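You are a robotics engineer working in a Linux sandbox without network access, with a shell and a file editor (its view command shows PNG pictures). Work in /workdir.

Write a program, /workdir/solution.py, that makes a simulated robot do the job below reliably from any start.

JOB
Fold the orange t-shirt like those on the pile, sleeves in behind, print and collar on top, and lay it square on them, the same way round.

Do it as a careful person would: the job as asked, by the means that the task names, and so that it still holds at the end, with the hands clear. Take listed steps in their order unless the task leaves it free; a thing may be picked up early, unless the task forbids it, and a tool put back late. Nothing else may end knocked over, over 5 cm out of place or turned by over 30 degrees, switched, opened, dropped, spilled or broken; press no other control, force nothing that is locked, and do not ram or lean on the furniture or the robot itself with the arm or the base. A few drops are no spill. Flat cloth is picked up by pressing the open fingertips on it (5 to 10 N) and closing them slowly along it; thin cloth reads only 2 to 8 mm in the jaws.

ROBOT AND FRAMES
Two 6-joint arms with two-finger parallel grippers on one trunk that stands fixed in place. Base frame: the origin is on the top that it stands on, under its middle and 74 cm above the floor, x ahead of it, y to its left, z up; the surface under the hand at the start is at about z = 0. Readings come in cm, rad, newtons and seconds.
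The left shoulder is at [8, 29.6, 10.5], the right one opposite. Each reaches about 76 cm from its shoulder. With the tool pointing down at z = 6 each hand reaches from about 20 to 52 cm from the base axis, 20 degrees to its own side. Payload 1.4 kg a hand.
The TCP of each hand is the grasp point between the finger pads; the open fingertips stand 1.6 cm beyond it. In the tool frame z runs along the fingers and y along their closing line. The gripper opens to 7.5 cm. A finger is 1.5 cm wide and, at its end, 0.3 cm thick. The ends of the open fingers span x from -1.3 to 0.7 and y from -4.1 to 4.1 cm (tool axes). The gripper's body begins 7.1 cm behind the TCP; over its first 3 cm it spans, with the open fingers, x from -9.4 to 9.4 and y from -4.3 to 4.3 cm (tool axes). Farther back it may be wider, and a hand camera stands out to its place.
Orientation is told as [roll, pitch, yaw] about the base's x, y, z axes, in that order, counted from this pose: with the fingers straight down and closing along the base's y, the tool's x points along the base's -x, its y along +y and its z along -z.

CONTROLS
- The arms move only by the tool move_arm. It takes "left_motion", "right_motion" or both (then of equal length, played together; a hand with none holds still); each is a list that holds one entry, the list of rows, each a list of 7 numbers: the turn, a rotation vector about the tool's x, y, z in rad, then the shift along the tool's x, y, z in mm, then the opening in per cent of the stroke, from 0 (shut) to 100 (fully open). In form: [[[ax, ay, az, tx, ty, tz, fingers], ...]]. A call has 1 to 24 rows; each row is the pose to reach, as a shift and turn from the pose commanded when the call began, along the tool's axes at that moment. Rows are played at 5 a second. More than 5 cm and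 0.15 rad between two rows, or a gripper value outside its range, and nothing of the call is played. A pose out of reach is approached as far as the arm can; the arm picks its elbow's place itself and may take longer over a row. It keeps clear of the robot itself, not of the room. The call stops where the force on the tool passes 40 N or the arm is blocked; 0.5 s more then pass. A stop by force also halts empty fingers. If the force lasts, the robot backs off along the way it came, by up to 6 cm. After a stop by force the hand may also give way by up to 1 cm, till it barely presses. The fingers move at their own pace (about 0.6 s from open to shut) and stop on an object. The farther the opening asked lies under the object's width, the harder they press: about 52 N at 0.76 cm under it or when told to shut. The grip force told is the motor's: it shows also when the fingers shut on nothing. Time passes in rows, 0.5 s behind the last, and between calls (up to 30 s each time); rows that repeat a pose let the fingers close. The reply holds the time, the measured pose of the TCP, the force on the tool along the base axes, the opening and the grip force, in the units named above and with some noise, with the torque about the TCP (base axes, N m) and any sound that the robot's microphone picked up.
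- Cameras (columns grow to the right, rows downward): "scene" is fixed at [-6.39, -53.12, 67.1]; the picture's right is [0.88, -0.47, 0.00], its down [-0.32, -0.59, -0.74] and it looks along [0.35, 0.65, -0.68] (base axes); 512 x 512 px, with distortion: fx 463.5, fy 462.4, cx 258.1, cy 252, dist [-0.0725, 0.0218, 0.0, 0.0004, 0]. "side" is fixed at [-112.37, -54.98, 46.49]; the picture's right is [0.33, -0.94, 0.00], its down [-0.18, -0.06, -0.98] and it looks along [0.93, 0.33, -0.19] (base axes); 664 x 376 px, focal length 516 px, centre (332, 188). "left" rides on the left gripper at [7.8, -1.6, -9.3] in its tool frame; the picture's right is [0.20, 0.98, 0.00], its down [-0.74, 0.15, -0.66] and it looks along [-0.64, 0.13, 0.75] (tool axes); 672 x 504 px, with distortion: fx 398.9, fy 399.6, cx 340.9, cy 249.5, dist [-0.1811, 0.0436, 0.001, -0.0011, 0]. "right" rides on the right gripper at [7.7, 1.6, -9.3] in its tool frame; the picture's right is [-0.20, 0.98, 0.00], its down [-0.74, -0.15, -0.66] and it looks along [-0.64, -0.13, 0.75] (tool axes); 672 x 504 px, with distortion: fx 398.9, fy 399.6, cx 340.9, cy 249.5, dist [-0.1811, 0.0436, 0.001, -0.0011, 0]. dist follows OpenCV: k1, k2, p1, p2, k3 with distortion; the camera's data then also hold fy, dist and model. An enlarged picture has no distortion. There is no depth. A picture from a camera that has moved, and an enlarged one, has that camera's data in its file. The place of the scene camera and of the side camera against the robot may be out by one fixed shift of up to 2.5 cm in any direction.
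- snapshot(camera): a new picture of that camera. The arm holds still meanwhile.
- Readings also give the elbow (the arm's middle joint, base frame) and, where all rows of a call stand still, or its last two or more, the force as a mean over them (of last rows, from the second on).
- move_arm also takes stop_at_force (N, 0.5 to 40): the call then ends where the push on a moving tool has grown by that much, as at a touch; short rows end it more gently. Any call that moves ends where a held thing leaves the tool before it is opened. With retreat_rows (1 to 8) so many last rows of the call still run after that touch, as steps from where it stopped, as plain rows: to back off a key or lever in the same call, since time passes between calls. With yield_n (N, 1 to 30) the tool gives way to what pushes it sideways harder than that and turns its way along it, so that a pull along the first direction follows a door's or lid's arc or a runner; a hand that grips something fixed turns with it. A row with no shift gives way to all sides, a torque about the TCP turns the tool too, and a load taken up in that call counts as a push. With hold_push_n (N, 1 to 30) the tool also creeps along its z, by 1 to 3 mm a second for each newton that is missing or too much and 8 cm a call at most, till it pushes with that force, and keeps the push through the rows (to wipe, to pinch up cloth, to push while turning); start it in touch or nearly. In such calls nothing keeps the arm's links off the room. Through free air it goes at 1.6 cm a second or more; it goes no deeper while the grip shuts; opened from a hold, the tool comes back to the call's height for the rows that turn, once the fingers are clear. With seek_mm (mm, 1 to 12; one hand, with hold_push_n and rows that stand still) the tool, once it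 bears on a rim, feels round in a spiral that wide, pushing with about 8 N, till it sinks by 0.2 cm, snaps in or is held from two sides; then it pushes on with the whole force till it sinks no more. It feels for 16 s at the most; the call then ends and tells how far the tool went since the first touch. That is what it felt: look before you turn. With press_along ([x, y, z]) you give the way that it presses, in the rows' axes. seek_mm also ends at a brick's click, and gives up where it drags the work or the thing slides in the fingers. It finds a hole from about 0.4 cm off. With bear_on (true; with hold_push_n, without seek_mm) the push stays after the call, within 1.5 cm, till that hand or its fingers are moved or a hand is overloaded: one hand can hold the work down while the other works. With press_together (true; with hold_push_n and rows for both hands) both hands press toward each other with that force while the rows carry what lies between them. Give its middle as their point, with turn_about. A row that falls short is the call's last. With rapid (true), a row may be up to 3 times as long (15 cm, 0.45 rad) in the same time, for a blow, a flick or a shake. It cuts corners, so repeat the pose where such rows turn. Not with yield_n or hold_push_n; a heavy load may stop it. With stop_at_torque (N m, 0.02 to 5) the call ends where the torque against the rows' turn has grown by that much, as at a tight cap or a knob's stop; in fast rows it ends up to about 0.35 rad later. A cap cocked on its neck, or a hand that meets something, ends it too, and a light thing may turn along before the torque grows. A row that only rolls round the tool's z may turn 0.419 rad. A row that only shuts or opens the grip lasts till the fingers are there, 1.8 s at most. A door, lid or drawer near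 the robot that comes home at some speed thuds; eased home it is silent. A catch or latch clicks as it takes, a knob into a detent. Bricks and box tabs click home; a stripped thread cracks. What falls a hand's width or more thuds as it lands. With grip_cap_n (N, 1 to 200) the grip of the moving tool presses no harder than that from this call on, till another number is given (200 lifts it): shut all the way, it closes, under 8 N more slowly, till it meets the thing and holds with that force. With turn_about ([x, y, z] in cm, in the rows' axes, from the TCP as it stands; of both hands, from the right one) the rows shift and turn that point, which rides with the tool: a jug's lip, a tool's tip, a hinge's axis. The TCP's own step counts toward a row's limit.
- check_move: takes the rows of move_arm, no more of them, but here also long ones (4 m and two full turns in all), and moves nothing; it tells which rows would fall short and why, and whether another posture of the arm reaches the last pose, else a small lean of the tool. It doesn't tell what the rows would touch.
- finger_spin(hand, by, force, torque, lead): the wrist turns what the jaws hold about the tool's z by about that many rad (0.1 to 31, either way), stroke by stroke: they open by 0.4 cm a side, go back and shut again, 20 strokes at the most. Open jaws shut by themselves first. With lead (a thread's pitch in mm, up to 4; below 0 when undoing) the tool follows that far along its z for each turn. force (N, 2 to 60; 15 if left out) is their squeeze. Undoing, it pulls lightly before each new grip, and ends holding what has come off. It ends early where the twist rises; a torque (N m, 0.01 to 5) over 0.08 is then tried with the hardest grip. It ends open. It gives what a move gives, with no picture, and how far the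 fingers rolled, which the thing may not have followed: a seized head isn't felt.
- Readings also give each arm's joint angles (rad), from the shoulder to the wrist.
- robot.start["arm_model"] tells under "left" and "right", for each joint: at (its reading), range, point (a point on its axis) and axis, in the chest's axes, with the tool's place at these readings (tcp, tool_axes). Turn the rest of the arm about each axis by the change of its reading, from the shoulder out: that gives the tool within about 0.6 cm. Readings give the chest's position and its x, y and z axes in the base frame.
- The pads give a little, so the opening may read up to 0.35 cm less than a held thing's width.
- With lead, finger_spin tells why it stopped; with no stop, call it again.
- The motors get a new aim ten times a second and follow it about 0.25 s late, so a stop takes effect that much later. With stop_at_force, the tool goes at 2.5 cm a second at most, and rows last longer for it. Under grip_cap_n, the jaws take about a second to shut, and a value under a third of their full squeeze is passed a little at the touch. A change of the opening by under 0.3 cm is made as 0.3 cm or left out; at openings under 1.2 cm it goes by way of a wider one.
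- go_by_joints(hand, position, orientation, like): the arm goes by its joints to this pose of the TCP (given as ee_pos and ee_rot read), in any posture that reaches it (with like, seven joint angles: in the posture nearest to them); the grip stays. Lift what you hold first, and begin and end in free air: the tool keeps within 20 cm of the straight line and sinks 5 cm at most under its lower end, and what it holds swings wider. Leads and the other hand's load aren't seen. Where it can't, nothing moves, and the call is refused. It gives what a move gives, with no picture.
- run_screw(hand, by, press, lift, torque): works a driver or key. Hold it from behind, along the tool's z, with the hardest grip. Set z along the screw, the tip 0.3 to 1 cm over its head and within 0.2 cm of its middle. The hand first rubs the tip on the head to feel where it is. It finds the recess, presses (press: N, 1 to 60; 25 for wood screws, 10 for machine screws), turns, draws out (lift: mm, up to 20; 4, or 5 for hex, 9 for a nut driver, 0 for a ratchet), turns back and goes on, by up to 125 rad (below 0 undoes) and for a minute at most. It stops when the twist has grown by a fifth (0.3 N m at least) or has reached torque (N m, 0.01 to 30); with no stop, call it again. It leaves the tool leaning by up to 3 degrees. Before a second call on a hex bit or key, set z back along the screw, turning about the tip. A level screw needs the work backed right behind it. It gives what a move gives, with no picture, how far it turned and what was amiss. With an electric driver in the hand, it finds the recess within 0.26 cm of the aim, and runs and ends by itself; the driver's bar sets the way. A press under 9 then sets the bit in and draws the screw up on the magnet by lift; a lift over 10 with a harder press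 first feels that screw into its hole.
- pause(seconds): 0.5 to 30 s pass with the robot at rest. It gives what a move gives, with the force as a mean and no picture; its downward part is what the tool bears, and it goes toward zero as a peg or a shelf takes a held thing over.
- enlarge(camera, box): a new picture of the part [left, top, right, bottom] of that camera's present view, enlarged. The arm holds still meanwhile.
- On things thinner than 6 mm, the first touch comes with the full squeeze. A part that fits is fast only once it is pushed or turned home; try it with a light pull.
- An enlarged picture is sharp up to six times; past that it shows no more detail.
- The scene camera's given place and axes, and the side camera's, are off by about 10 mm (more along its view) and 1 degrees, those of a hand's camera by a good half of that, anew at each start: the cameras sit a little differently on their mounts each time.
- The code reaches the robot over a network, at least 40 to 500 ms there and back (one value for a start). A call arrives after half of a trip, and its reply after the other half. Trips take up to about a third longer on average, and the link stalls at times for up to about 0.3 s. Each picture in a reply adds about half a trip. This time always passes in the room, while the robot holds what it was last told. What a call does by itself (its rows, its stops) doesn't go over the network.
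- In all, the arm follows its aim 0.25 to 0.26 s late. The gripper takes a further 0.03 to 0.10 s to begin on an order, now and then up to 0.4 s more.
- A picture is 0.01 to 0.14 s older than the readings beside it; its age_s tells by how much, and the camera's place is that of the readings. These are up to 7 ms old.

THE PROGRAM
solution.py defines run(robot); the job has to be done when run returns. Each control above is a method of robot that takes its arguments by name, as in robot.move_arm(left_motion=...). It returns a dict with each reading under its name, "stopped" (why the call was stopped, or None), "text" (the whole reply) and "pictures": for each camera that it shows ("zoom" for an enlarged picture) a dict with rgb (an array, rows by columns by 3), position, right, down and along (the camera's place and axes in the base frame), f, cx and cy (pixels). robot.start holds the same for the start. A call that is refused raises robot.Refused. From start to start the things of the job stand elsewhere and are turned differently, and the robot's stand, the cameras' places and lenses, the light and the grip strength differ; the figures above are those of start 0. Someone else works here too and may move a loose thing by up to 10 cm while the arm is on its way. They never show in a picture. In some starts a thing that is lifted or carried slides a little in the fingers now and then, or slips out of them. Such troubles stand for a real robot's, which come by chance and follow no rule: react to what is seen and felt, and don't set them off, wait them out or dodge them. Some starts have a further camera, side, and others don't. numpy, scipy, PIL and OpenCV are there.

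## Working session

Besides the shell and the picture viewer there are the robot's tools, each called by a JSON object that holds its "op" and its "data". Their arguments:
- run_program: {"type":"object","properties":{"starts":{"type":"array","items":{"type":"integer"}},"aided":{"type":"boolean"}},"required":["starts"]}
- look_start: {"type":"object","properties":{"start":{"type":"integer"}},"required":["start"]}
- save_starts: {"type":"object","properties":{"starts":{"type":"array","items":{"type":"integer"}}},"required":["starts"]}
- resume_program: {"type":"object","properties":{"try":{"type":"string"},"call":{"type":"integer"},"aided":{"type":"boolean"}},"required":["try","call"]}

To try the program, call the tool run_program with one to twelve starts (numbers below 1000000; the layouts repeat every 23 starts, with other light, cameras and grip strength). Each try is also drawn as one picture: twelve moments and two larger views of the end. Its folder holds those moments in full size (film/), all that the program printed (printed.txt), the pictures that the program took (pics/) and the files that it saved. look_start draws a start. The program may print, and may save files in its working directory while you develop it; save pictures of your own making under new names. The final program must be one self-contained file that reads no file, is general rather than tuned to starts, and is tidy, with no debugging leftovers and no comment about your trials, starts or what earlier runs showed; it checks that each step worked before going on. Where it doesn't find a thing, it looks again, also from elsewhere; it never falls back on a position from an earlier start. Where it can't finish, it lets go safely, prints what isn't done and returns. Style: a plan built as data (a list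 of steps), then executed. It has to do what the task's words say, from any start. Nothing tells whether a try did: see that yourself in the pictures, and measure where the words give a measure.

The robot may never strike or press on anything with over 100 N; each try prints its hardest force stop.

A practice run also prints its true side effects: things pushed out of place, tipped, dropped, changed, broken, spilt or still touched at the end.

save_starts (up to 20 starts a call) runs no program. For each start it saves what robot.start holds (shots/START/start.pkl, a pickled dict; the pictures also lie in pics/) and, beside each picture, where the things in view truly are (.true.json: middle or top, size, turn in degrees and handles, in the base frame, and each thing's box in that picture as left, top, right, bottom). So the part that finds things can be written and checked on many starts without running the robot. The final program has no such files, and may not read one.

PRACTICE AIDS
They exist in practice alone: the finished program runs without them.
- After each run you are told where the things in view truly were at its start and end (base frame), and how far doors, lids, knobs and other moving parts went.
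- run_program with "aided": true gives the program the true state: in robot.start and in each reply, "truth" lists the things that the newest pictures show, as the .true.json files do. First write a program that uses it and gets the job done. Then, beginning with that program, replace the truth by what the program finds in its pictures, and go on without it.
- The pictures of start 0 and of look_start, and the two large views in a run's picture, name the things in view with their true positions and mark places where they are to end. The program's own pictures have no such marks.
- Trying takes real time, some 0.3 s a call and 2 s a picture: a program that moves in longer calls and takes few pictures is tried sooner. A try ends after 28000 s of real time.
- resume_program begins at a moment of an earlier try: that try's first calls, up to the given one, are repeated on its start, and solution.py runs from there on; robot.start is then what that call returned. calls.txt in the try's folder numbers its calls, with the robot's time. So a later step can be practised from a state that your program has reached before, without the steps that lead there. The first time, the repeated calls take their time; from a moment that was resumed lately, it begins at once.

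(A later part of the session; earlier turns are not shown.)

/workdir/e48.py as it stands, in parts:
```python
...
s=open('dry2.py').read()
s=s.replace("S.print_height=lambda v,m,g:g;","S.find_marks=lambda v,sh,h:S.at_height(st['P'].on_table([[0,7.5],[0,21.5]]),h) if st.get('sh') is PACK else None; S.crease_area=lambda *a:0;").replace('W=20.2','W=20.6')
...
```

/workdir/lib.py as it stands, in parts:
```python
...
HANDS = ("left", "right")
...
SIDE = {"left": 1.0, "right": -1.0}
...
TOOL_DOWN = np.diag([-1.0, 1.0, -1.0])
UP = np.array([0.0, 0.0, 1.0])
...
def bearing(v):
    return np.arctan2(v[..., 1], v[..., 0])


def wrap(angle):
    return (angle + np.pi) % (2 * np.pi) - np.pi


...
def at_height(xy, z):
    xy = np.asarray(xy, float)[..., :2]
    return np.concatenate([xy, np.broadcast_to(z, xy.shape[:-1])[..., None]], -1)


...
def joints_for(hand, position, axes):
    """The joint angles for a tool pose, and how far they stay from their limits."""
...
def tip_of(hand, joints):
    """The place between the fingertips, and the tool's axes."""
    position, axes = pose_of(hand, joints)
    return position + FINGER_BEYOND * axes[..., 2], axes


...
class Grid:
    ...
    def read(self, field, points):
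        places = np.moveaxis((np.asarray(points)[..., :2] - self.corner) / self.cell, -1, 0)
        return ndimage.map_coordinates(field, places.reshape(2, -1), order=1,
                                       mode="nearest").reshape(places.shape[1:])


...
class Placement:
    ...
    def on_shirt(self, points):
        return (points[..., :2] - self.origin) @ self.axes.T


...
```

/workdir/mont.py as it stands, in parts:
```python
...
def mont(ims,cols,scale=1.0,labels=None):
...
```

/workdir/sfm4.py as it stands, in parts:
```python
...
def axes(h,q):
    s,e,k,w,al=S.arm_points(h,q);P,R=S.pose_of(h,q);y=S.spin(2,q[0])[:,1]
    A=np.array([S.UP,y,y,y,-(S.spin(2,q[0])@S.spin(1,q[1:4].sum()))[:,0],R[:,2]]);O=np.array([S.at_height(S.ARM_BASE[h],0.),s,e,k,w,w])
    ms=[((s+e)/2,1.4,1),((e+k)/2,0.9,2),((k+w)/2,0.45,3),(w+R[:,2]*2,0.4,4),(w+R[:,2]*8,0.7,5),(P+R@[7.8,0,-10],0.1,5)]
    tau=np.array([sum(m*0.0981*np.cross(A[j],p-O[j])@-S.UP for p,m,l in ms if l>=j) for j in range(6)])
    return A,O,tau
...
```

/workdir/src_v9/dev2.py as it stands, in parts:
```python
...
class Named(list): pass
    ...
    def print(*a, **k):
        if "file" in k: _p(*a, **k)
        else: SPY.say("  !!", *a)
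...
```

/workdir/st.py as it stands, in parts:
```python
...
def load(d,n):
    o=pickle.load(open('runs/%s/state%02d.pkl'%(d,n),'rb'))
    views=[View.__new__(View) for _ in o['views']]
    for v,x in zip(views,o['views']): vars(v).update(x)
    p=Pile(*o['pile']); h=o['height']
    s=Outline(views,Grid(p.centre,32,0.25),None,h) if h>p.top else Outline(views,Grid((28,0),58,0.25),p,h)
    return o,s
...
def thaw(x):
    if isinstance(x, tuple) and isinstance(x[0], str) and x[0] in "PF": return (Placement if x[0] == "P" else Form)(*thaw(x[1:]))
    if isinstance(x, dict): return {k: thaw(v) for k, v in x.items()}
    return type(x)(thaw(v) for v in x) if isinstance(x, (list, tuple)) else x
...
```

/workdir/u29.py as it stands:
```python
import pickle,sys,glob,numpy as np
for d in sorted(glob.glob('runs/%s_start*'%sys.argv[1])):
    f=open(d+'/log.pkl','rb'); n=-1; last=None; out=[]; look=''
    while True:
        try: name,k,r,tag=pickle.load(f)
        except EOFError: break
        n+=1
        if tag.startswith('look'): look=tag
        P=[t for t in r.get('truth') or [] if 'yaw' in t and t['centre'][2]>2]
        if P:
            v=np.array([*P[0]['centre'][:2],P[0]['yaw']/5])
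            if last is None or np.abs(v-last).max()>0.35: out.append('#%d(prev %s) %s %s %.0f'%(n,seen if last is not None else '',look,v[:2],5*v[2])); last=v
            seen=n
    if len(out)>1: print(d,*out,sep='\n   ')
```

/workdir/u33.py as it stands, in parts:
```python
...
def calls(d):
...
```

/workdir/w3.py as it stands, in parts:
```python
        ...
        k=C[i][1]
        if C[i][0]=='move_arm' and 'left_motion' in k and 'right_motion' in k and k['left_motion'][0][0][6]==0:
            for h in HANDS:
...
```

```bash
cd /workdir && export OMP_NUM_THREADS=1; cat > w4.py <<'E'
# nudges
import glob,re,cv2,sys,numpy as np
from mont import mont
I=[];L=[]
for d in sorted(sum([glob.glob('runs/%s_start*'%r) for r in sys.argv[1:]],[])):
    n=0; rows=open(d+'/brief.txt').read().split('\n'); K=[]
    for i,l in enumerate(rows):
        if l.startswith('LOOK'): n=int(l.split()[1])
        if l.startswith('  > drag/square_up'):
            print(d[5:],n,l[18:],rows[i+1][17:],rows[i+2].strip()[:20]); K+=[n,n+1]
    for k in sorted(set(K)):
        im=cv2.imread(d+'/top%02d.png'%k)
        if im is not None: I.append(im[25:375,25:375]); L.append('%s.%d'%(d[14:],k))
cv2.imwrite('v/m.png',mont(I,6,0.72,L))
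E
rm -f v/m.png; python3 w4.py 042 043; sed -n '/^def find_marks/,$p' src/p5_eyes.py | head -150
```

```text
042_start415 13  [-26.5 -16.2] -23 -1 [-29.4 -16.5] -14 -1 4.0 cost 0.1 after 0 R[-23.1 -11.6]  9/1/5 > drag/square_up [-2
042_start415 13  [-26.5 -16.2] -23 -1 [-29.4 -16.5] -23 -1 4.0 cost 0.1 after 0 R[-27.6 -21.8]  0/-0/6 widths 0.86
042_start415 14  [-28.9 -16.4] -24 -1 [-30.3 -16.2] -18 -1 4.0 cost 0.0 after 0 R[-21.8  -9. ]  6/0/5 > drag/square_up [-2
042_start415 14  [-28.9 -16.4] -24 -1 [-30.2 -16.4] -17 -1 4.0 cost 0.0 after 0 R[-18.  -10.7]  7/0/5 widths 0.48
042_start415 15  [-28.7 -15.8] -22 -1 [-30.2 -16.2] -17 -1 4.0 cost 0.1 after 0 R[-25.4 -11. ]  5/0/5 widths 0.7
042_start416 18  [ 12.1 -44.4] -25 -1 [ 12.7 -48.8] -19 -1 4.0 cost 0.0 after 0 R[ 23.7 -60. ]  7/0/5 widths 0.68
042_start416 19  [ 12.8 -47.5] -23 -1 [ 12.7 -49. ] -19 -1 4.0 cost 0.0 after 0 R[ 19.1 -60.2]  4/0/5 widths 0.68
042_start424 28  [ 16.4 -26.5] -10 -1 [ 18.  -24.6] -18 -1 4.0 cost 0.0 after 0 R[ 32.2 -19.9]  -7/-0/5 widths 0.48
042_start424 29  [ 17.5 -25.8] -14 -1 [ 17.7 -24. ] -19 -1 4.0 cost 0.0 after 0 R[ 20.  -20.9]  -5/-1/5 widths 0.75
043_start463 14  [ 35.  -39.1] 43 -1 [ 35.  -40.1] 47 -1 4.0 cost 0.0 after 0 R[ 30.8 -29.9]  4/0/5 !! A move had to be 
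043_start466 10  [ 46.7 -45.7] 61 -1 [ 49.5 -46.5] 69 -1 4.0 cost 1.4 after 0 R[ 57.9 -43.8]  8/2/32 widths 0.48
043_start469 11  [ 40.8 -49.7] 47 -1 [ 44.6 -53.1] 57 -1 4.0 cost 0.9 after 0 R[ 52.2 -51.6]  9/3/28 widths 0.65
043_start472 15  [-27.6 -18.1] -20 -1 [-27.5 -10.3] -29 -1 4.0 cost 0.0 after 0 R[-21.5 -10.3]  -9/-0/5 widths 0.93
043_start472 16  [-26.6  -5.3] -39 -1 [-28.7  -9.6] -31 -1 4.0 cost 0.0 after 0 R[-24.3 -19.8]  8/0/5 widths 0.9
043_start472 17  [-29.6 -11. ] -35 -1 [-28.6  -9.8] -30 -1 4.0 cost 0.0 after 0 R[-12.2 -11.5]  5/0/5 widths 0.85
043_start478 11  [ 35.8 -48.4] 63 -1 [ 37.6 -49.2] 69 -1 4.0 cost 0.6 after 0 R[ 44.5 -49.3]  6/0/9 widths 0.68
043_start478 12  [ 37.9 -50.2] 70 -1 [ 37.5 -49.6] 71 -1 4.0 cost 0.0 after 0 R[ 36.1 -31.2]  2/0/5 widths 0.82
043_start481 11  [-25.6 -13.7] -28 -1 [-24.5 -11.2] -32 -1 4.0 cost 0.0 after 0 R[-15.1  -9.2]  -4/-0/5 widths 0.67
043_start481 12  [-23.4 -13.3] -30 -1 [-23.8 -11.7] -32 -1 4.0 cost 0.1 after 0 R[-19.6  -9.5]  -2/-0/5 widths 0.78
043_start481 13  [-24.4 -12.5] -28 -1 [-23.9 -11.7] -31 -1 4.0 cost 0.0 after 0 R[-17.4  -5.9]  -3/-0/5 !! A move had to be 
043_start481 14  [-25.4 -12.1] -25 -1 [-24.3 -11.5] -30 -1 4.0 cost 0.2 after 0 L[ -6.4 -11.1]  -5/-5/6 widths 0.52
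def find_marks(views, shape, height):
    """The emblem and the collar of a packet that lies about on some axes, if both show."""
    emblem = find_emblem(views, shape.on_table([0, 7.0]), 7.0, height)
    collar = None if emblem is None else find_collar(views, emblem, shape.axes[1])
    return None if collar is None else np.array([emblem, collar])


def crease_area(views, shape, size, collar):
    """How many square cm of deep creases there are on a packet, away from its rim and its collar."""
    grid = Grid(shape.on_table([0, size[1] / 2]), 16, 0.125)
    inner = ((np.abs(shape.on_shirt(grid.points) - [0, size[1] / 2 + 0.5]) < size / 2 - [2.0, 3.0]).all(-1)
             & (np.linalg.norm(grid.points - collar[:2], axis=-1) > 6.5))
    return max((inner & (view.shading(grid, collar[2], 1.25) > 0.3)).sum() for view in views) * grid.cell ** 2


class Outline:
    """The loose shirt as seen from above."""

    def __init__(self, views, grid, pile, height=0.4):
        self.views, self.grid, self.height = views, grid, height
        cloth, seen = cloth_map(views, grid, height, pile)
        nearest = ndimage.distance_transform_edt(~seen, return_indices=True)
        cloth = (cloth[tuple(nearest[1])] > 0.5) & (nearest[0] * grid.cell < 6)
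        parts = blobs(ndimage.binary_fill_holes(grown(shrunk(cloth, 1), 1)), 150 / grid.cell ** 2)
        if not parts:
            raise Failure("the shirt is not to be seen")
        self.mask = parts[0]
        self.print = self.mask & seen & ~cloth
        self.print_area = self.print.sum() * grid.cell ** 2
        self.area, self.centre = self.mask.sum() * grid.cell ** 2, grid.points[self.mask].mean(0)
        self.depth = grid.cell * (ndimage.distance_transform_edt(self.mask)
                                  - ndimage.distance_transform_edt(~self.mask))
        self.outward = -unit(np.stack(np.gradient(ndimage.gaussian_filter(self.depth, 0.6 / grid.cell)), -1) + 1e-9)
        rim = max(cv2.findContours(self.mask.astype(np.uint8), cv2.RETR_EXTERNAL, cv2.CHAIN_APPROX_NONE)[0], key=len)
        self.rim = grid.points[rim[:, 0, 1], rim[:, 0, 0]]
        self.unseen = self.rim[~shrunk(seen, 2)[rim[:, 0, 1], rim[:, 0, 0]]]

    def nearest(self, point):
        return self.rim[np.linalg.norm(self.rim - point, axis=1).argmin()]

    def tip(self, near, way):
        """The point of the rim near a place that stands out farthest in a direction."""
        return self.rim[((self.rim - near) @ unit(way) - 0.06 * ((self.rim - near) ** 2).sum(1)).argmax()]

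    def inward(self, point, radius=5.0):
        """The way from a point of the rim into the cloth."""
        points = self.grid.points[self.mask]
        distance = np.linalg.norm(points - point, axis=1)
        return unit(points[distance < distance.min() + radius].mean(0) - point)

    def rim_at(self, heights):
        """The rim as it would be if it lay at other heights."""
        place = np.mean([view.place for view in self.views], 0)
        return self.rim + np.multiply.outer((np.array(heights) - self.height) / (place[2] - self.height), place[:2] - self.rim)

    def corners(self):
        """The places where the rim stands out, as (angle by which it turns there, point), the sharpest first."""
        tips, corners = self.rim[(self.rim @ heading(np.radians(np.arange(0, 360, 3))).T).argmax(0)], []
        while len(tips):
            near = np.linalg.norm(tips[:, None] - tips, axis=-1) < 4.0
            group = near[near.sum(1).argmax()]
            corners.append((np.radians(3) * group.sum(), self.nearest(tips[group].mean(0))))
            tips = tips[~group]
        return corners

    def rectangle(self, like):
        """The placement and the size of the rectangle that the cloth fills, turned about like another."""
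        centre, angle, size = fit_rectangle(self.grid.points[self.mask], like.collar)
        return Placement(centre - size[1] / 2 * heading(angle), angle, like.sense), size


def ring(centre, radius):
    around = heading(np.arange(12) * np.pi / 6)
    return centre + radius * np.concatenate([around, 0.5 * around[::2]])


STATION_LIMITS = np.array([[-2.45, -0.7, 0.6, 0.0, -1.2, -1.95], [2.45, 1.0, 2.4, 1.44, 1.2, 1.95]])


class Eyes:
    """Points the hands' cameras and takes pictures."""

    def __init__(self, robot, arms):
        self.robot, self.arms = robot, arms
        self.mount, self.stations = {}, {}
        self.mount_error = dict.fromkeys(HANDS, np.zeros(6))
        for hand in HANDS:
            view = View(robot.start["pictures"][hand], hand, None)
            position, axes = arms.read_pose(hand)
            self.mount[hand] = axes.T @ (view.place - position), axes.T @ view.frame
            joints = arms.random.uniform(*STATION_LIMITS, (90000, 6))
            place, frame = self.camera_at(hand, joints)
            good = (SIDE[hand] * joints[:, 0] > -1.45) & (frame[:, 2, 2] < -0.6) & (pose_of(hand, joints)[0][:, 2] > 15)
            self.stations[hand] = joints[good], place[good], frame[good]

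    def camera_at(self, hand, joints):
        position, axes = pose_of(hand, joints)
        error = self.mount_error[hand]
        return (position + axes @ (self.mount[hand][0] + error[:3]),
                axes @ Rotation.from_rotvec(error[3:]).as_matrix() @ self.mount[hand][1])

    def take(self, cameras):
        """Views from cameras, once the arms have come to rest."""
        self.arms.reading = self.robot.pause(seconds=0.6)
        return [self.view_from(camera) for camera in cameras]

    def view_from(self, camera):
        joints = {hand: self.arms.measured_joints(hand) for hand in HANDS}
        view = View(self.robot.snapshot(camera=camera)["pictures"][camera], camera, joints)
        if camera in HANDS:
            axes = view.frame @ self.mount[camera][1].T
            joints[camera] = (joints_for(camera, view.place - axes @ self.mount[camera][0], axes)[0]
                              + self.arms.misread[camera])
            view.place, view.frame = self.camera_at(camera, joints[camera])
        own = {hand: len(HAND_BALLS) if hand == camera else 0 for hand in HANDS}
        view.sort_pixels(np.concatenate([balls_of(hand, joints[hand])[own[hand]:] for hand in HANDS] + [TRUNK_BALLS[:, :3]]),
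                         np.concatenate([RADII[own[hand]:] + 1.0 for hand in HANDS] + [TRUNK_BALLS[:, 3]]))
        return view

    def correct(self, errors, views):
        """Allow for the errors that were found, from now on and in views taken before."""
        for hand, error in errors.items():
            self.arms.misread[hand] = self.arms.misread[hand] + error[:6]
            self.arms.joints[hand] = self.arms.joints[hand] + error[:6]
            self.mount_error[hand] = self.mount_error[hand] + error[6:]
            for view in views:
                view.joints[hand] = view.joints[hand] + error[:6]
                if view.camera == hand:
                    view.place, view.frame = self.camera_at(hand, view.joints[hand])

    def viewpoints(self, hand, points, distance, weights=None, other=None, refine=()):
        """Joint angles from which a camera sees points steeply and past the robot, the best first.

        With them come their costs and the points that are hidden from each."""
        points = np.pad(points, ((0, 0), (0, 3 - points.shape[1])))

        def aiming(joints, place, frame):
            toward = np.average(points, 0, weights) - place
            ray = unit(toward)
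            return (4.0 * (1 + ray[:, 2]) + 2.0 * (np.linalg.norm(toward, axis=1) / distance - 1) ** 2
                    + 0.05 * np.linalg.norm((joints - self.arms.joints[hand]) * TRAVEL_WEIGHTS, axis=1)
                    + 9.0 * (((ray * frame[:, :, 2]).sum(1) < 0.85) | (SIDE[hand] * joints[:, 0] < -1.45)))

        def rate(joints):
            place, frame = self.camera_at(hand, joints)
            cost, balls = aiming(joints, place, frame), balls_of(hand, joints)
            seen = (points - place[:, None]) @ frame
            seen = seen[..., :2] / np.maximum(seen[..., 2:], 1e-3)
            hidden = (inside(gripper_outline(hand), seen) | (np.abs(seen) > [0.88, 0.62]).any(-1)
                      | shaded(place, points, balls[:, -8:], RADII[-8:])
```

View /workdir/v/m.png

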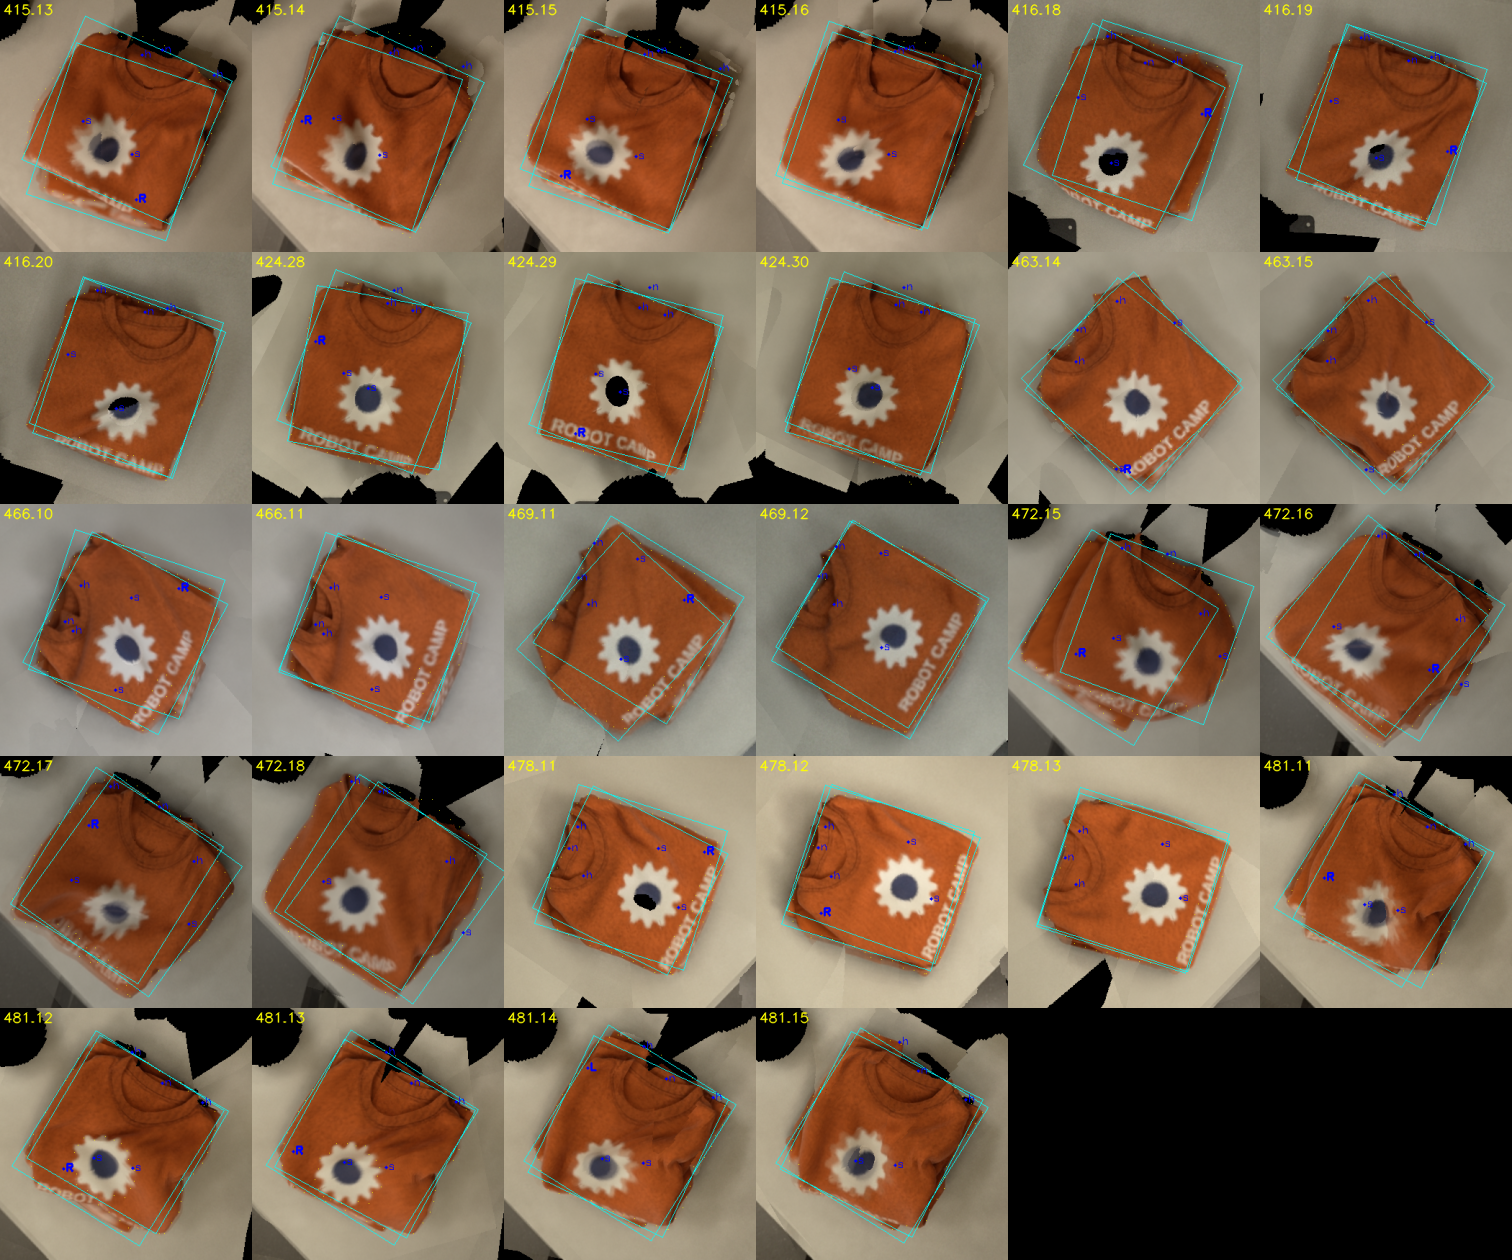

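```bash
cd /workdir && export OMP_NUM_THREADS=1; cat > w5.py <<'E'
from st import *
from u33 import calls,track
import sys
for a in sys.argv[1:]:
    d,n=a.split(':'); n=int(n); d=d.replace('_','_start'); C=calls(d)
    o0=pickle.load(open('runs/%s/state%02d.pkl'%(d,n),'rb')); o1=pickle.load(open('runs/%s/state%02d.pkl'%(d,n+1),'rb'))
    J=thaw(o1['job']); pk=J['packet'].shape; goal=J['shape']; I=[i for i in range(o0['call'],o1['call']) if C[i][0]=='move_arm' and 'left_motion' in C[i][1] and C[i][1]['left_motion'][0][-1][6]==0]
    def M(i,h):
        r=C[i][2]; A=Rotation.from_euler('xyz',r[h+'_ee_rot']).as_matrix()@TOOL_DOWN
        return tip_of(h,joints_for(h,np.array(r[h+'_ee_pos']),A)[0]+o1['arms']['misread'][h])
    o=a+' %s '%J['packet'].size
    for h in HANDS:
        p0,A0=M(I[0],h); p1,A1=M(I[-1],h); R=A1@A0.T; r=R@at_height(pk.axes[1],0.); n_=R@UP
        o+='| %s at %s lean %3.0f -> %s z %.1f pitch %3.0f yaw %3.0f roll %3.0f '%(h[0],pk.on_shirt(p0),np.degrees(np.arcsin(A0[:2,2]@pk.axes[1])),goal.on_shirt(p1),p1[2],np.degrees(np.arcsin(r[2])),np.degrees(wrap(bearing(r)-goal.collar))*SIDE[h],np.degrees(np.arctan2(SIDE[h]*n_[:2]@goal.axes[0],n_[2])))
    print(o)
E
python3 w5.py 042_415:12 042_416:17 042_418:17 042_424:27 043_463:13 043_465:11 043_466:9 043_469:10 043_472:14 043_474:13 043_477:15 043_478:10 043_481:10 043_482:41
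```

```text
042_415:12 [21.5 22.4] | l at [ 7.8 17.1] lean   7 -> [ 7.4 16.5] z 6.1 pitch -18 yaw  -4 roll   9 | r at [-8.5 17.3] lean   7 -> [-8.7 17.2] z 5.8 pitch   5 yaw  16 roll -14 
042_416:17 [20.5 22.2] | l at [ 6.8 18. ] lean  38 -> [ 7.2 16.5] z 9.4 pitch  20 yaw -10 roll  61 | r at [-5.9 18.4] lean  -2 -> [-4.9 17. ] z 5.7 pitch  12 yaw   4 roll  15 
042_418:17 [20.7 22.8] | l at [ 6.7 18.2] lean  38 -> [ 6.7 16.4] z 7.1 pitch  -1 yaw -14 roll  63 | r at [-6.3 18.1] lean  -4 -> [-6.4 16.7] z 5.7 pitch  20 yaw   6 roll  13 
042_424:27 [21.1 21.8] | l at [ 7.  17.7] lean  -4 -> [ 6.2 16.6] z 6.3 pitch  26 yaw  13 roll  26 | r at [-5.9 17.7] lean  20 -> [-6.1 17.4] z 5.3 pitch -14 yaw  -6 roll   9 
043_463:13 [22. 23.] | l at [ 7.7 18.1] lean  30 -> [ 6.4 18.1] z 6.8 pitch -31 yaw -17 roll  21 | r at [-7.5 18. ] lean   7 -> [-8.1 17. ] z 5.7 pitch  19 yaw   7 roll   3 
043_465:11 [20.7 22.5] | l at [ 6.6 17.4] lean  31 -> [ 6.2 16.8] z 6.3 pitch -13 yaw  -9 roll  28 | r at [-7.5 18. ] lean  21 -> [-7.6 17. ] z 5.5 pitch   1 yaw   1 roll  11 
043_466:9 [20.5 22.8] | l at [ 6.4 17.6] lean  28 -> [ 6.7 16.1] z 7.1 pitch -39 yaw -33 roll  36 | r at [-7.5 17.8] lean  15 -> [-7.1 16.6] z 5.9 pitch   2 yaw  -1 roll -23 
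043_469:10 [22.2 22.8] | l at [ 7.5 16.5] lean  35 -> [ 7.9 15.6] z 7.4 pitch -30 yaw -49 roll  64 | r at [-8.2 17.6] lean  38 -> [-7.5 16.8] z 8.0 pitch  -2 yaw  13 roll  -7 
043_472:14 [21.6 22.4] | l at [ 7.6 17.1] lean  15 -> [ 6.7 15.8] z 6.2 pitch -23 yaw  -5 roll  14 | r at [-6.6 17.5] lean  24 -> [-7.  17.3] z 5.4 pitch -21 yaw  10 roll  -4 
043_474:13 [20.5 22.6] | l at [ 6.4 17.3] lean  27 -> [ 5.8 16.5] z 7.2 pitch  -4 yaw  -7 roll  37 | r at [-6.3 17.5] lean   3 -> [-6.3 16.8] z 6.2 pitch  17 yaw   6 roll  11 
043_477:15 [21.7 23.1] | l at [ 7.4 17.3] lean  23 -> [ 7.8 16. ] z 6.9 pitch -28 yaw -21 roll  44 | r at [-7.8 16.8] lean  12 -> [-7.5 16.2] z 7.8 pitch  22 yaw   8 roll -14 
043_478:10 [19.  22.4] | l at [ 5.8 17.1] lean  24 -> [ 5.4 16.3] z 6.3 pitch -53 yaw -32 roll   7 | r at [-5.7 17.2] lean  11 -> [-5.6 16.6] z 5.3 pitch   6 yaw   2 roll  -5 
043_481:10 [20.5 21.6] | l at [ 6.9 17.5] lean  11 -> [ 6.2 16.9] z 6.6 pitch -10 yaw   2 roll   9 | r at [-5.7 17.2] lean  11 -> [-6.3 16.7] z 5.6 pitch  -7 yaw   4 roll   3 
043_482:41 [22.6 22.7] | l at [ 7.6 16.6] lean  35 -> [ 6.9 15.1] z 5.9 pitch -39 yaw -24 roll  19 | r at [-7.3 17.4] lean   3 -> [-7.8 17.2] z 6.1 pitch  17 yaw   5 roll   7 
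```

```bash
cd /workdir && export OMP_NUM_THREADS=1; for d in 042_start415 042_start416 043_start469 043_start472 043_start481; do echo $d; grep -A4 "TRUE corners" runs/$d/brief.txt | grep -E "TRUE corners|seen corners|stack " | sed -e 's/piles//' -e 's/  */ /g' -e 's/\[ /[/g' | cut -c1-150; done; python3 - <<'E'
import pickle
o=pickle.load(open('runs/043_start466/mask11.pkl','rb')); print(o['truth']); print(o['piles'][0])
E
sed -n '1,/^def find_marks/p' src/p5_eyes.py
```

```text
042_start415
 TRUE corners [8.6 -9.8] [12.2 12.2] [-8.5 13.1] [-12. -4.6] neck [2.3 13.5] top 8.9 ([-19.2, -19.8], -105.0) ([-19.3, -19.3], -107.0)
 stack 1.4 [0.2 0.3 -0.7 -0.1] [22.4 21.7] 0.0
 seen corners [10. -8.8] [-12.3 -6.7] [-10.3 15. ] [12. 12.9] marks [-1.9 -1.2] [1.2 12.6]
 TRUE corners [9.5 -11. ] [12.1 11.8] [-8. 12.6] [-11. -6.] neck [3.4 12.5] top 8.9 ([-19.2, -19.8], -105.0) ([-19.3, -19.3], -107.0)
 stack 1.6 [0.3 0.2 -0.4 -0.1] [22. 22.9] 2.4
 seen corners [10.8 -11.2] [-11.1 -8.9] [-8.7 13.9] [13.2 11.7] marks [-0.9 -3.3] [2.6 10.3]
 TRUE corners [9.3 -11.1] [12.1 11.8] [-8.4 13. ] [-11.4 -6.9] neck [1.6 12. ] top 8.0 ([-19.2, -19.8], -105.0) ([-19.3, -19.3], -107.0)
 stack 1.4 [0. -0.1 -0.2 -1.1] [22.6 22.8] 0.4
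 seen corners [10.4 -10.7] [-12.2 -9.3] [-10.7 13.4] [11.9 12. ] marks [-2.2 -3.3] [0.2 9.8]
 TRUE corners [9.3 -11.1] [12.2 11.8] [-8.7 13. ] [-11.2 -8.3] neck [1. 11.8] top 8.0 ([-19.2, -19.8], -105.0) ([-19.3, -19.3], -107.0)
042_start416
 TRUE corners [8.4 7.1] [-9.9 9.2] [-13.3 -10.3] [5.5 -15. ] neck [-2. 7.2] top 7.9 ([23.3, -51.9], -107.0) ([23.2, -51.6], -109.0)
 stack 0.8 [0. -0.4 -0.1 0.1] [20.4 21.9] 0.0
 seen corners [5.8 -14.1] [-14.4 -11.3] [-11.4 10.5] [8.8 7.6] marks [-2.6 -6.8] [-1.3 7.1]
 TRUE corners [9.9 9.3] [-11. 8.3] [-12.1 -10.2] [8.2 -13. ] neck [0.2 8.9] top 8.1 ([23.3, -51.9], -107.0) ([23.2, -51.6], -109.0)
 stack 1.0 [-0.1 0.1 0.1 0.4] [20.8 21.6] 0.7
 seen corners [8.8 -12. ] [-11.9 -10.1] [-10. 11.4] [10.7 9.5] marks [0.3 -4.8] [0.8 8.8]
 TRUE corners [9.8 9.8] [-11.1 8.3] [-11.4 -10.5] [9. -12.4] neck [0.2 9. ] top 8.1 ([23.3, -51.9], -107.0) ([23.2, -51.6], -109.0)
043_start469
 TRUE corners [4.8 -10.3] [10.1 9.1] [-9.9 11.6] [-14.7 -6. ] neck [0.5 9.5] top 8.8 ([50.5, -45.1], -28.0) ([49.7, -44.6], -31.0)
 stack 1.4 [-0. -0.4 0.3 0.1] [21.9 19. ] 3.0
 seen corners [5.7 -10.4] [-15.9 -6.4] [-12.3 12.4] [9.2 8.3] marks [-4.1 -0.9] [-0.8 12.2]
 TRUE corners [9. -9.9] [10. 9.6] [-10.1 10.9] [-11.7 -10.3] neck [1.1 10.1] top 8.7 ([50.5, -45.1], -28.0) ([49.7, -44.6], -31.0)
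043_start472
 TRUE corners [15. -4.9] [13.6 11.4] [-7.2 11. ] [-3.6 -8.2] neck [0.6 13.2] top 8.7 ([-18.5, -15.6], -122.0) ([-17.8, -14.9], -124.0)
 stack 1.1 [-0.3 0.2 0.9 0.1] [21.2 20.4] 0.0
 seen corners [17.1 -3.5] [-3.7 -7.9] [-7.9 12.1] [12.9 16.4] marks [5.8 0.1] [2. 13.]
 TRUE corners [6.8 -13.7] [11.6 6.2] [-10.7 9.1] [-14.3 -9.5] neck [-3.5 9.8] top 8.6 ([-18.5, -15.6], -122.0) ([-17.8, -14.9], -124.0)
 stack 1.9 [-0.7 0.5 0.6 -0.8] [21.6 22.1] 0.0
 seen corners [6.1 -13.2] [-15.3 -10.2] [-12.2 11.7] [9.2 8.7] marks [-3.4 -4.5] [-3.2 8.3]
 TRUE corners [8.8 -13.3] [14.3 6.2] [-7.9 9.5] [-10.7 -10.4] neck [-0.6 10.3] top 9.9 ([-18.9, -16.8], -119.0) ([-18.4, -16.0], -121.0)
 stack 2.0 [-0.8 0.3 0.4 -1.1] [21.9 22.3] 0.0
 seen corners [12.7 -11.9] [-9.2 -10.5] [-7.7 11.7] [14.1 10.3] marks [2.3 -3.8] [1.2 9. ]
 TRUE corners [8.7 -12.4] [11.5 7.3] [-12.6 10.2] [-12.9 -11.3] neck [-7.3 10.1] top 8.3 ([-18.9, -16.8], -119.0) ([-18.4, -16.0], -121.0)
 stack 2.2 [-1. -0.6 -0.6 -3. ] [24.1 23.3] 0.0
 TRUE corners [8.7 -12.4] [11.5 7.3] [-12.6 10.2] [-12.9 -11.3] neck [-7.3 10.1] top 8.3 ([-18.9, -16.8], -119.0) ([-18.4, -16.0], -121.0)
 stack 3.6 [-0.6 0.4 -0.1 -1.5] [21.5 23. ] 0.0
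043_start481
 TRUE corners [13.6 -6. ] [10.9 10.6] [-9.7 9.4] [-4.2 -11.7] neck [2. 9.7] top 10.5 ([-15.2, -16.7], -122.0) ([-14.6, -16.0], -124.0)
 stack 1.0 [-0.3 0. 0.3 0.1] [20.3 21.3] 3.0
 seen corners [12.7 -9.7] [-7.5 -11. ] [-8.8 10.3] [11.4 11.5] marks [1.5 -4. ] [1.1 9.2]
 TRUE corners [12.7 -6.9] [10.8 10.5] [-9.5 9.7] [-5.4 -11.3] neck [1.5 9.8] top 10.3 ([-15.2, -16.7], -122.0) ([-14.6, -16.0], -124.0)
 stack 1.7 [-0.3 -0.2 0.5 -0.2] [20.8 19.8] 1.3
 seen corners [11.5 -8.4] [-9.2 -8.9] [-9.8 10.8] [11. 11.4] marks [0.1 -3.9] [0.2 9.1]
 TRUE corners [12.5 -7.3] [10.7 10.5] [-9.6 9.7] [-6.3 -11. ] neck [0.9 9.3] top 10.2 ([-15.2, -16.7], -122.0) ([-14.6, -16.0], -124.0)
 stack 1.1 [-0.2 -0.4 0.5 -0.2] [20.8 20.2] 0.3
 seen corners [11.4 -9.3] [-9.3 -10.6] [-10.6 9.5] [10.2 10.8] marks [-0.3 -5.3] [-0.6 7.9]
 TRUE corners [12.3 -7.4] [10.6 10.4] [-9.6 9.7] [-6.1 -11.4] neck [0.6 9. ] top 10.1 ([-15.2, -16.7], -122.0) ([-14.6, -16.0], -124.0)
 stack 0.8 [-0.3 -0.5 0.6 -0.2] [20.7 21.1] 1.8
 seen corners [11.5 -9.9] [-9.1 -12.2] [-11.4 8.8] [9.2 11.1] marks [-0.6 -5.3] [-1.4 7.6]
 TRUE corners [12.2 -7.3] [10.6 10.4] [-9.9 10.4] [-5.9 -11.2] neck [-0.3 10.2] top 10.0 ([-15.2, -16.7], -122.0) ([-14.6, -16.0], -124.0)
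{'name': 'orange t-shirt', 'centre': [50.1, -37.1, 5.9], 'corners': [[54.0, -50.2, 5.1], [64.0, -32.4, 6.1], [47.8, -25.0, 6.2], [37.1, -41.4, 4.0]], 'top_z': 9.7, 'own_corners': [[52.0, -29.1, 4.9], [58.4, -30.1, 5.2], [57.1, -37.1, 5.8], [44.3, -35.8, 6.5]], 'lies_open': 0.25, 'neck': [53.3, -28.0, 4.3]}
{'name': 'folded orange t-shirt', 'centre': [51.2, -37.1, 3.1], 'size': [21.5, 24.4, 2.1], 'yaw': -17.0, 'tilt': 0, 'foot_top_z': [2.1, 4.1]}


def cloth_map(views, grid, height, pile=None):
    """How surely each cell is cloth (0 to 1), leaving out a pile, and which cells any of the views shows."""
    cloth, seen = np.zeros((2,) + grid.points.shape[:2])
    for view in views:
        weight = view.steepness(grid) * (view.from_above(shrunk(view.clear, 2), grid, height) > 0.99)
        share = view.from_above(view.cloth, grid, height)
        if pile:
            passing = grid.points + (view.place[:2] - grid.points) * (pile.top - height) / (view.place[2] - height)
            beside = pile.distance(grid.points) > 1.2
            weight, share = weight * ~(beside & (share > 0.5) & (pile.distance(passing) < 1.2)), share * beside
        cloth += weight * share
        seen += weight
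    return cloth / np.maximum(seen, 1e-9), seen > 0.03


def fit_rectangle(points, about):
    """The middle, the bearing (near a given one), and the width and length of a rectangle full of points."""
    angles = about + np.radians(np.arange(-45, 45, 0.5))
    axes = heading(np.stack([angles - np.pi / 2, angles], 1))
    low, high = np.percentile(axes @ points[::1 + len(points) // 4000].T, [2, 98], axis=-1)
    best = (high - low).prod(1).argmin()
    return (low + high)[best] / 2 @ axes[best], angles[best], (high - low)[best] / 0.96


FOLDED_THICKNESS = 2.0


class Pile:
    """The folded shirts: their middle, the bearing of their collars, their size and height."""

    def __init__(self, centre, collar, size, top):
        self.centre, self.collar, self.size, self.top = centre, collar, size, top
        self.axes = heading(np.array([collar - np.pi / 2, collar]))

    def distance(self, points):
        beyond = np.abs((points - self.centre) @ self.axes.T) - self.size / 2
        return np.linalg.norm(np.maximum(beyond, 0), axis=-1) + np.minimum(beyond.max(-1), 0)


def find_pile(views, grid, top=4.0, other=None):
    """The rectangle of cloth that bears the round print, which lies toward its folded end."""
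    cloth, seen = cloth_map(views, grid, top - 1.0, other)
    solid = ndimage.binary_fill_holes(shrunk(grown(cloth > 0.5, 1.5 / grid.cell), 1.5 / grid.cell))
    for core in blobs(shrunk(solid, 6 / grid.cell), 20 / grid.cell ** 2):
        mask = solid & grown(core, 8 / grid.cell)
        centre, angle, size = fit_rectangle(grid.points[mask], 0.0)
        if mask.sum() * grid.cell ** 2 < 0.88 * size.prod() or seen[grown(mask, 1 / grid.cell) & ~mask].mean() < 0.85:
            continue
        emblem = find_emblem(views, centre, 7.0, top)
        if emblem is not None:
            turns = angle + np.arange(4) * np.pi / 2
            quarter = (heading(turns) @ (emblem[:2] - centre)).argmin()
            return Pile(centre, wrap(turns[quarter]), size[::-1] if quarter % 2 else size,
                        FOLDED_THICKNESS * max(round(emblem[2] / FOLDED_THICKNESS), 2))
    return None


def has_moved(pile, views):
    """Whether the views show bare table where the pile's border was."""
    grid = Grid(pile.centre, 17, 0.5)
    cloth, seen = cloth_map(views, grid, pile.top - 1.0)
    return (seen & (cloth < 0.5) & (np.abs(pile.distance(grid.points) + 2.0) < 0.5)).sum() * grid.cell ** 2 > 9.0


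def locate(views, scores, least, grid, height):
    """The point in space, near some height, where the views score best; None if they all score too little."""
    def peak(score):
        return grid.points[blobs(score > 0.95 * score.max(), 1)[0]].mean(0)

    if np.max(scores) <= least:
        return None
    near = np.linalg.norm(grid.points - peak(max(scores, key=np.max)), axis=-1) < 3.0
    rows, sides = [0.45 * UP], [0.45 * height]
    for view, score in zip(views, near * scores):
        if score.max() > least:
            spot = peak(score)
            slope = (view.place[:2] - spot) / (view.place[2] - height)
            weight = min(2 * score.max() / least - 1.9, 1) / (1 + 2 * slope @ slope)
            rows += list(weight * np.c_[np.eye(2), -slope])
            sides += list(weight * (spot - slope * height))
    return np.linalg.lstsq(rows, sides, rcond=None)[0]


def offsets(radius, cell):
    return Grid((0, 0), (int(radius / cell) + 0.5) * cell, cell).points + cell / 2


def mean_under(kernel, values, seen):
    """The mean of the values that are seen under a kernel around each cell; it fades where little is seen."""
    kernel = kernel / kernel.sum()
    return cv2.filter2D(values * seen, -1, kernel) / np.maximum(cv2.filter2D(seen, -1, kernel), 0.65)


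def find_emblem(views, near, radius, height):
    """The middle of the round white print."""
    grid, scores = Grid(near, radius + 6, 0.25), []
    distance = np.linalg.norm(offsets(5.5, grid.cell), axis=-1)
    for view in views:
        cloth = [view.from_above(mask, grid, height) for mask in (view.cloth, view.clear)]
        scores.append(mean_under(np.abs(distance - 4.9) < 0.6, *cloth) + mean_under(distance < 3.6, 1 - cloth[0], cloth[1]) - 1)
    return locate(views, (np.linalg.norm(grid.points - near, axis=-1) < radius) * scores, 0.55, grid, height)


def find_collar(views, emblem, way):
    """The middle of the arc that the collar's seam forms, in about some direction from the emblem."""
    grid, height, scores = Grid(emblem[:2] + 12 * way, 12, 0.125), emblem[2] - 1.0, []
    around, out = offsets(8.0, grid.cell), grid.points - emblem[:2]
    distance = np.linalg.norm(around, axis=-1)
    seam, chest = ((np.abs(distance - radius) < width) & (around @ way < -0.3 * distance)
                   for radius, width in ((5.7, 0.15), (7.1, 0.4)))
    for view in views:
        lines = cv2.dilate(np.clip(view.shading(grid, height, 0.7) / 0.1 - 0.3, 0, 1), disc(3))
        seen = view.from_above(view.clear, grid, height)
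        scores.append(mean_under(seam, lines, seen) - 0.7 * mean_under(chest, lines, seen))
    allowed = (np.abs(np.linalg.norm(out, axis=-1) - 13.6) < 1.8) & (np.abs(cross(out, way)) < 6)
    return locate(views, allowed * scores, 0.4, grid, height)


def find_marks(views, shape, height):
```

```bash
cd /workdir && export OMP_NUM_THREADS=1; sed -n '/^LOOK 15/,/^LOOK 16/p' runs/043_start472/dev.txt | sed -e 's/L[0-9]*(.*w7.[45][0-9]* R/R/' | cut -c1-170 | grep -v "look16"; python3 u29.py 043 | tail -12; cd runs/043_start472/pics; ls *.png | tail -42 | tr '\n' ' '
```

```text
LOOK 15 @323 t=658 real=2544 cpu=74 area 528 print 59 views 3
   pile [-19.2 -15.4] -122.0 [20.9 22.4] 4.0 true ([-18.5, -15.6], -122.0) ([-17.8, -14.9], -124.0)
   TRUE corners [15.  -4.9] [13.6 11.4] [-7.2 11. ] [-3.6 -8.2] neck [ 0.6 13.2] top 8.7 piles ([-18.5, -15.6], -122.0) ([-17.8, -14.9], -124.0)
   stack 1.1 [-0.3  0.2  0.9  0.1] [21.2 20.4] 0.0
   seen corners [17.1 -3.5] [-3.7 -7.9] [-7.9 12.1] [12.9 16.4] marks [5.8 0.1] [ 2. 13.]
   ok is_stacked [-27.6 -18.1] -20 [21.2 20.4]
  > drag/square_up [-27.6 -18.1] -20 -1 [-27.5 -10.3] -29 -1 4.0 cost 0.0 after 0 R[-21.5 -10.3]
   turn/miss/lean -9/-0/5
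#325 work move real=2548 t=662.8 R14(-22.8,-9.7,12.7) e(-0.9,0.3,-0.2) F(3.8,-4.0,-3.5) w5.6
#326 work move real=2550 t=664.1 R2(-21.5,-10.4,8.4) e(0.0,-0.1,0.1) F(-0.7,-1.7,2.9) w5.6
#327 work move real=2563 t=666.3 R4(-21.5,-10.4,5.1) e(0.1,-0.1,1.6) F(-3.2,2.0,12.5) w5.6
#328 work move real=2579 t=668.7 R7(-22.3,-12.5,5.3) e(-0.0,-0.5,2.2) F(-3.5,3.0,14.0) w0.95
#329 work move real=2587 t=669.7 R1(-22.8,-12.3,6.5) e(-0.5,-0.2,0.2) F(4.5,-1.5,-2.6) w0.93
   widths 0.93
#330 work snap real=2592
#331 work move real=2606 t=672.0 R4(-21.3,-5.8,5.8) e(-0.2,-0.7,0.6) F(5.3,-6.6,1.1) w0.93
#332 work move real=2615 t=673.2 R1(-21.3,-5.2,5.7) e(-0.2,-0.1,0.5) F(4.3,-4.6,-0.1) w2.52
#333 work move real=2627 t=674.9 R4(-20.1,-1.8,10.6) e(-0.8,0.2,-0.7) F(1.0,0.1,-2.6) w2.52
LOOK 16 @341 t=691 real=2648 cpu=76 area 551 print 50 views 3
runs/043_start472
   #29(prev )  [-18.5 -15.6] -121
   #351(prev 350) look16 [-18.5 -16.1] -119
   #353(prev 352) look16 [-18.9 -16.8] -119
runs/043_start473
   #0(prev )  [ 28.7 -25.3] -63
   #133(prev 132) look3 [ 28.8 -25.7] -65
633_left.png 634_right.png 650_left.png 651_right.png 654_left.png 655_right.png 669_left.png 670_right.png 673_left.png 674_right.png 690_left.png 691_right.png 694_left.png 695_right.png 698_left.png 699_right.png 713_left.png 714_right.png 718_left.png 719_right.png 722_left.png 723_right.png 737_left.png 738_right.png 741_left.png 742_right.png 756_left.png 757_right.png 760_left.png 761_right.png 774_left.png 775_right.png 789_left.png 790_right.png 794_left.png 795_right.png 809_left.png 810_right.png 813_left.png 814_right.png 817_left.png 818_right.png 
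```

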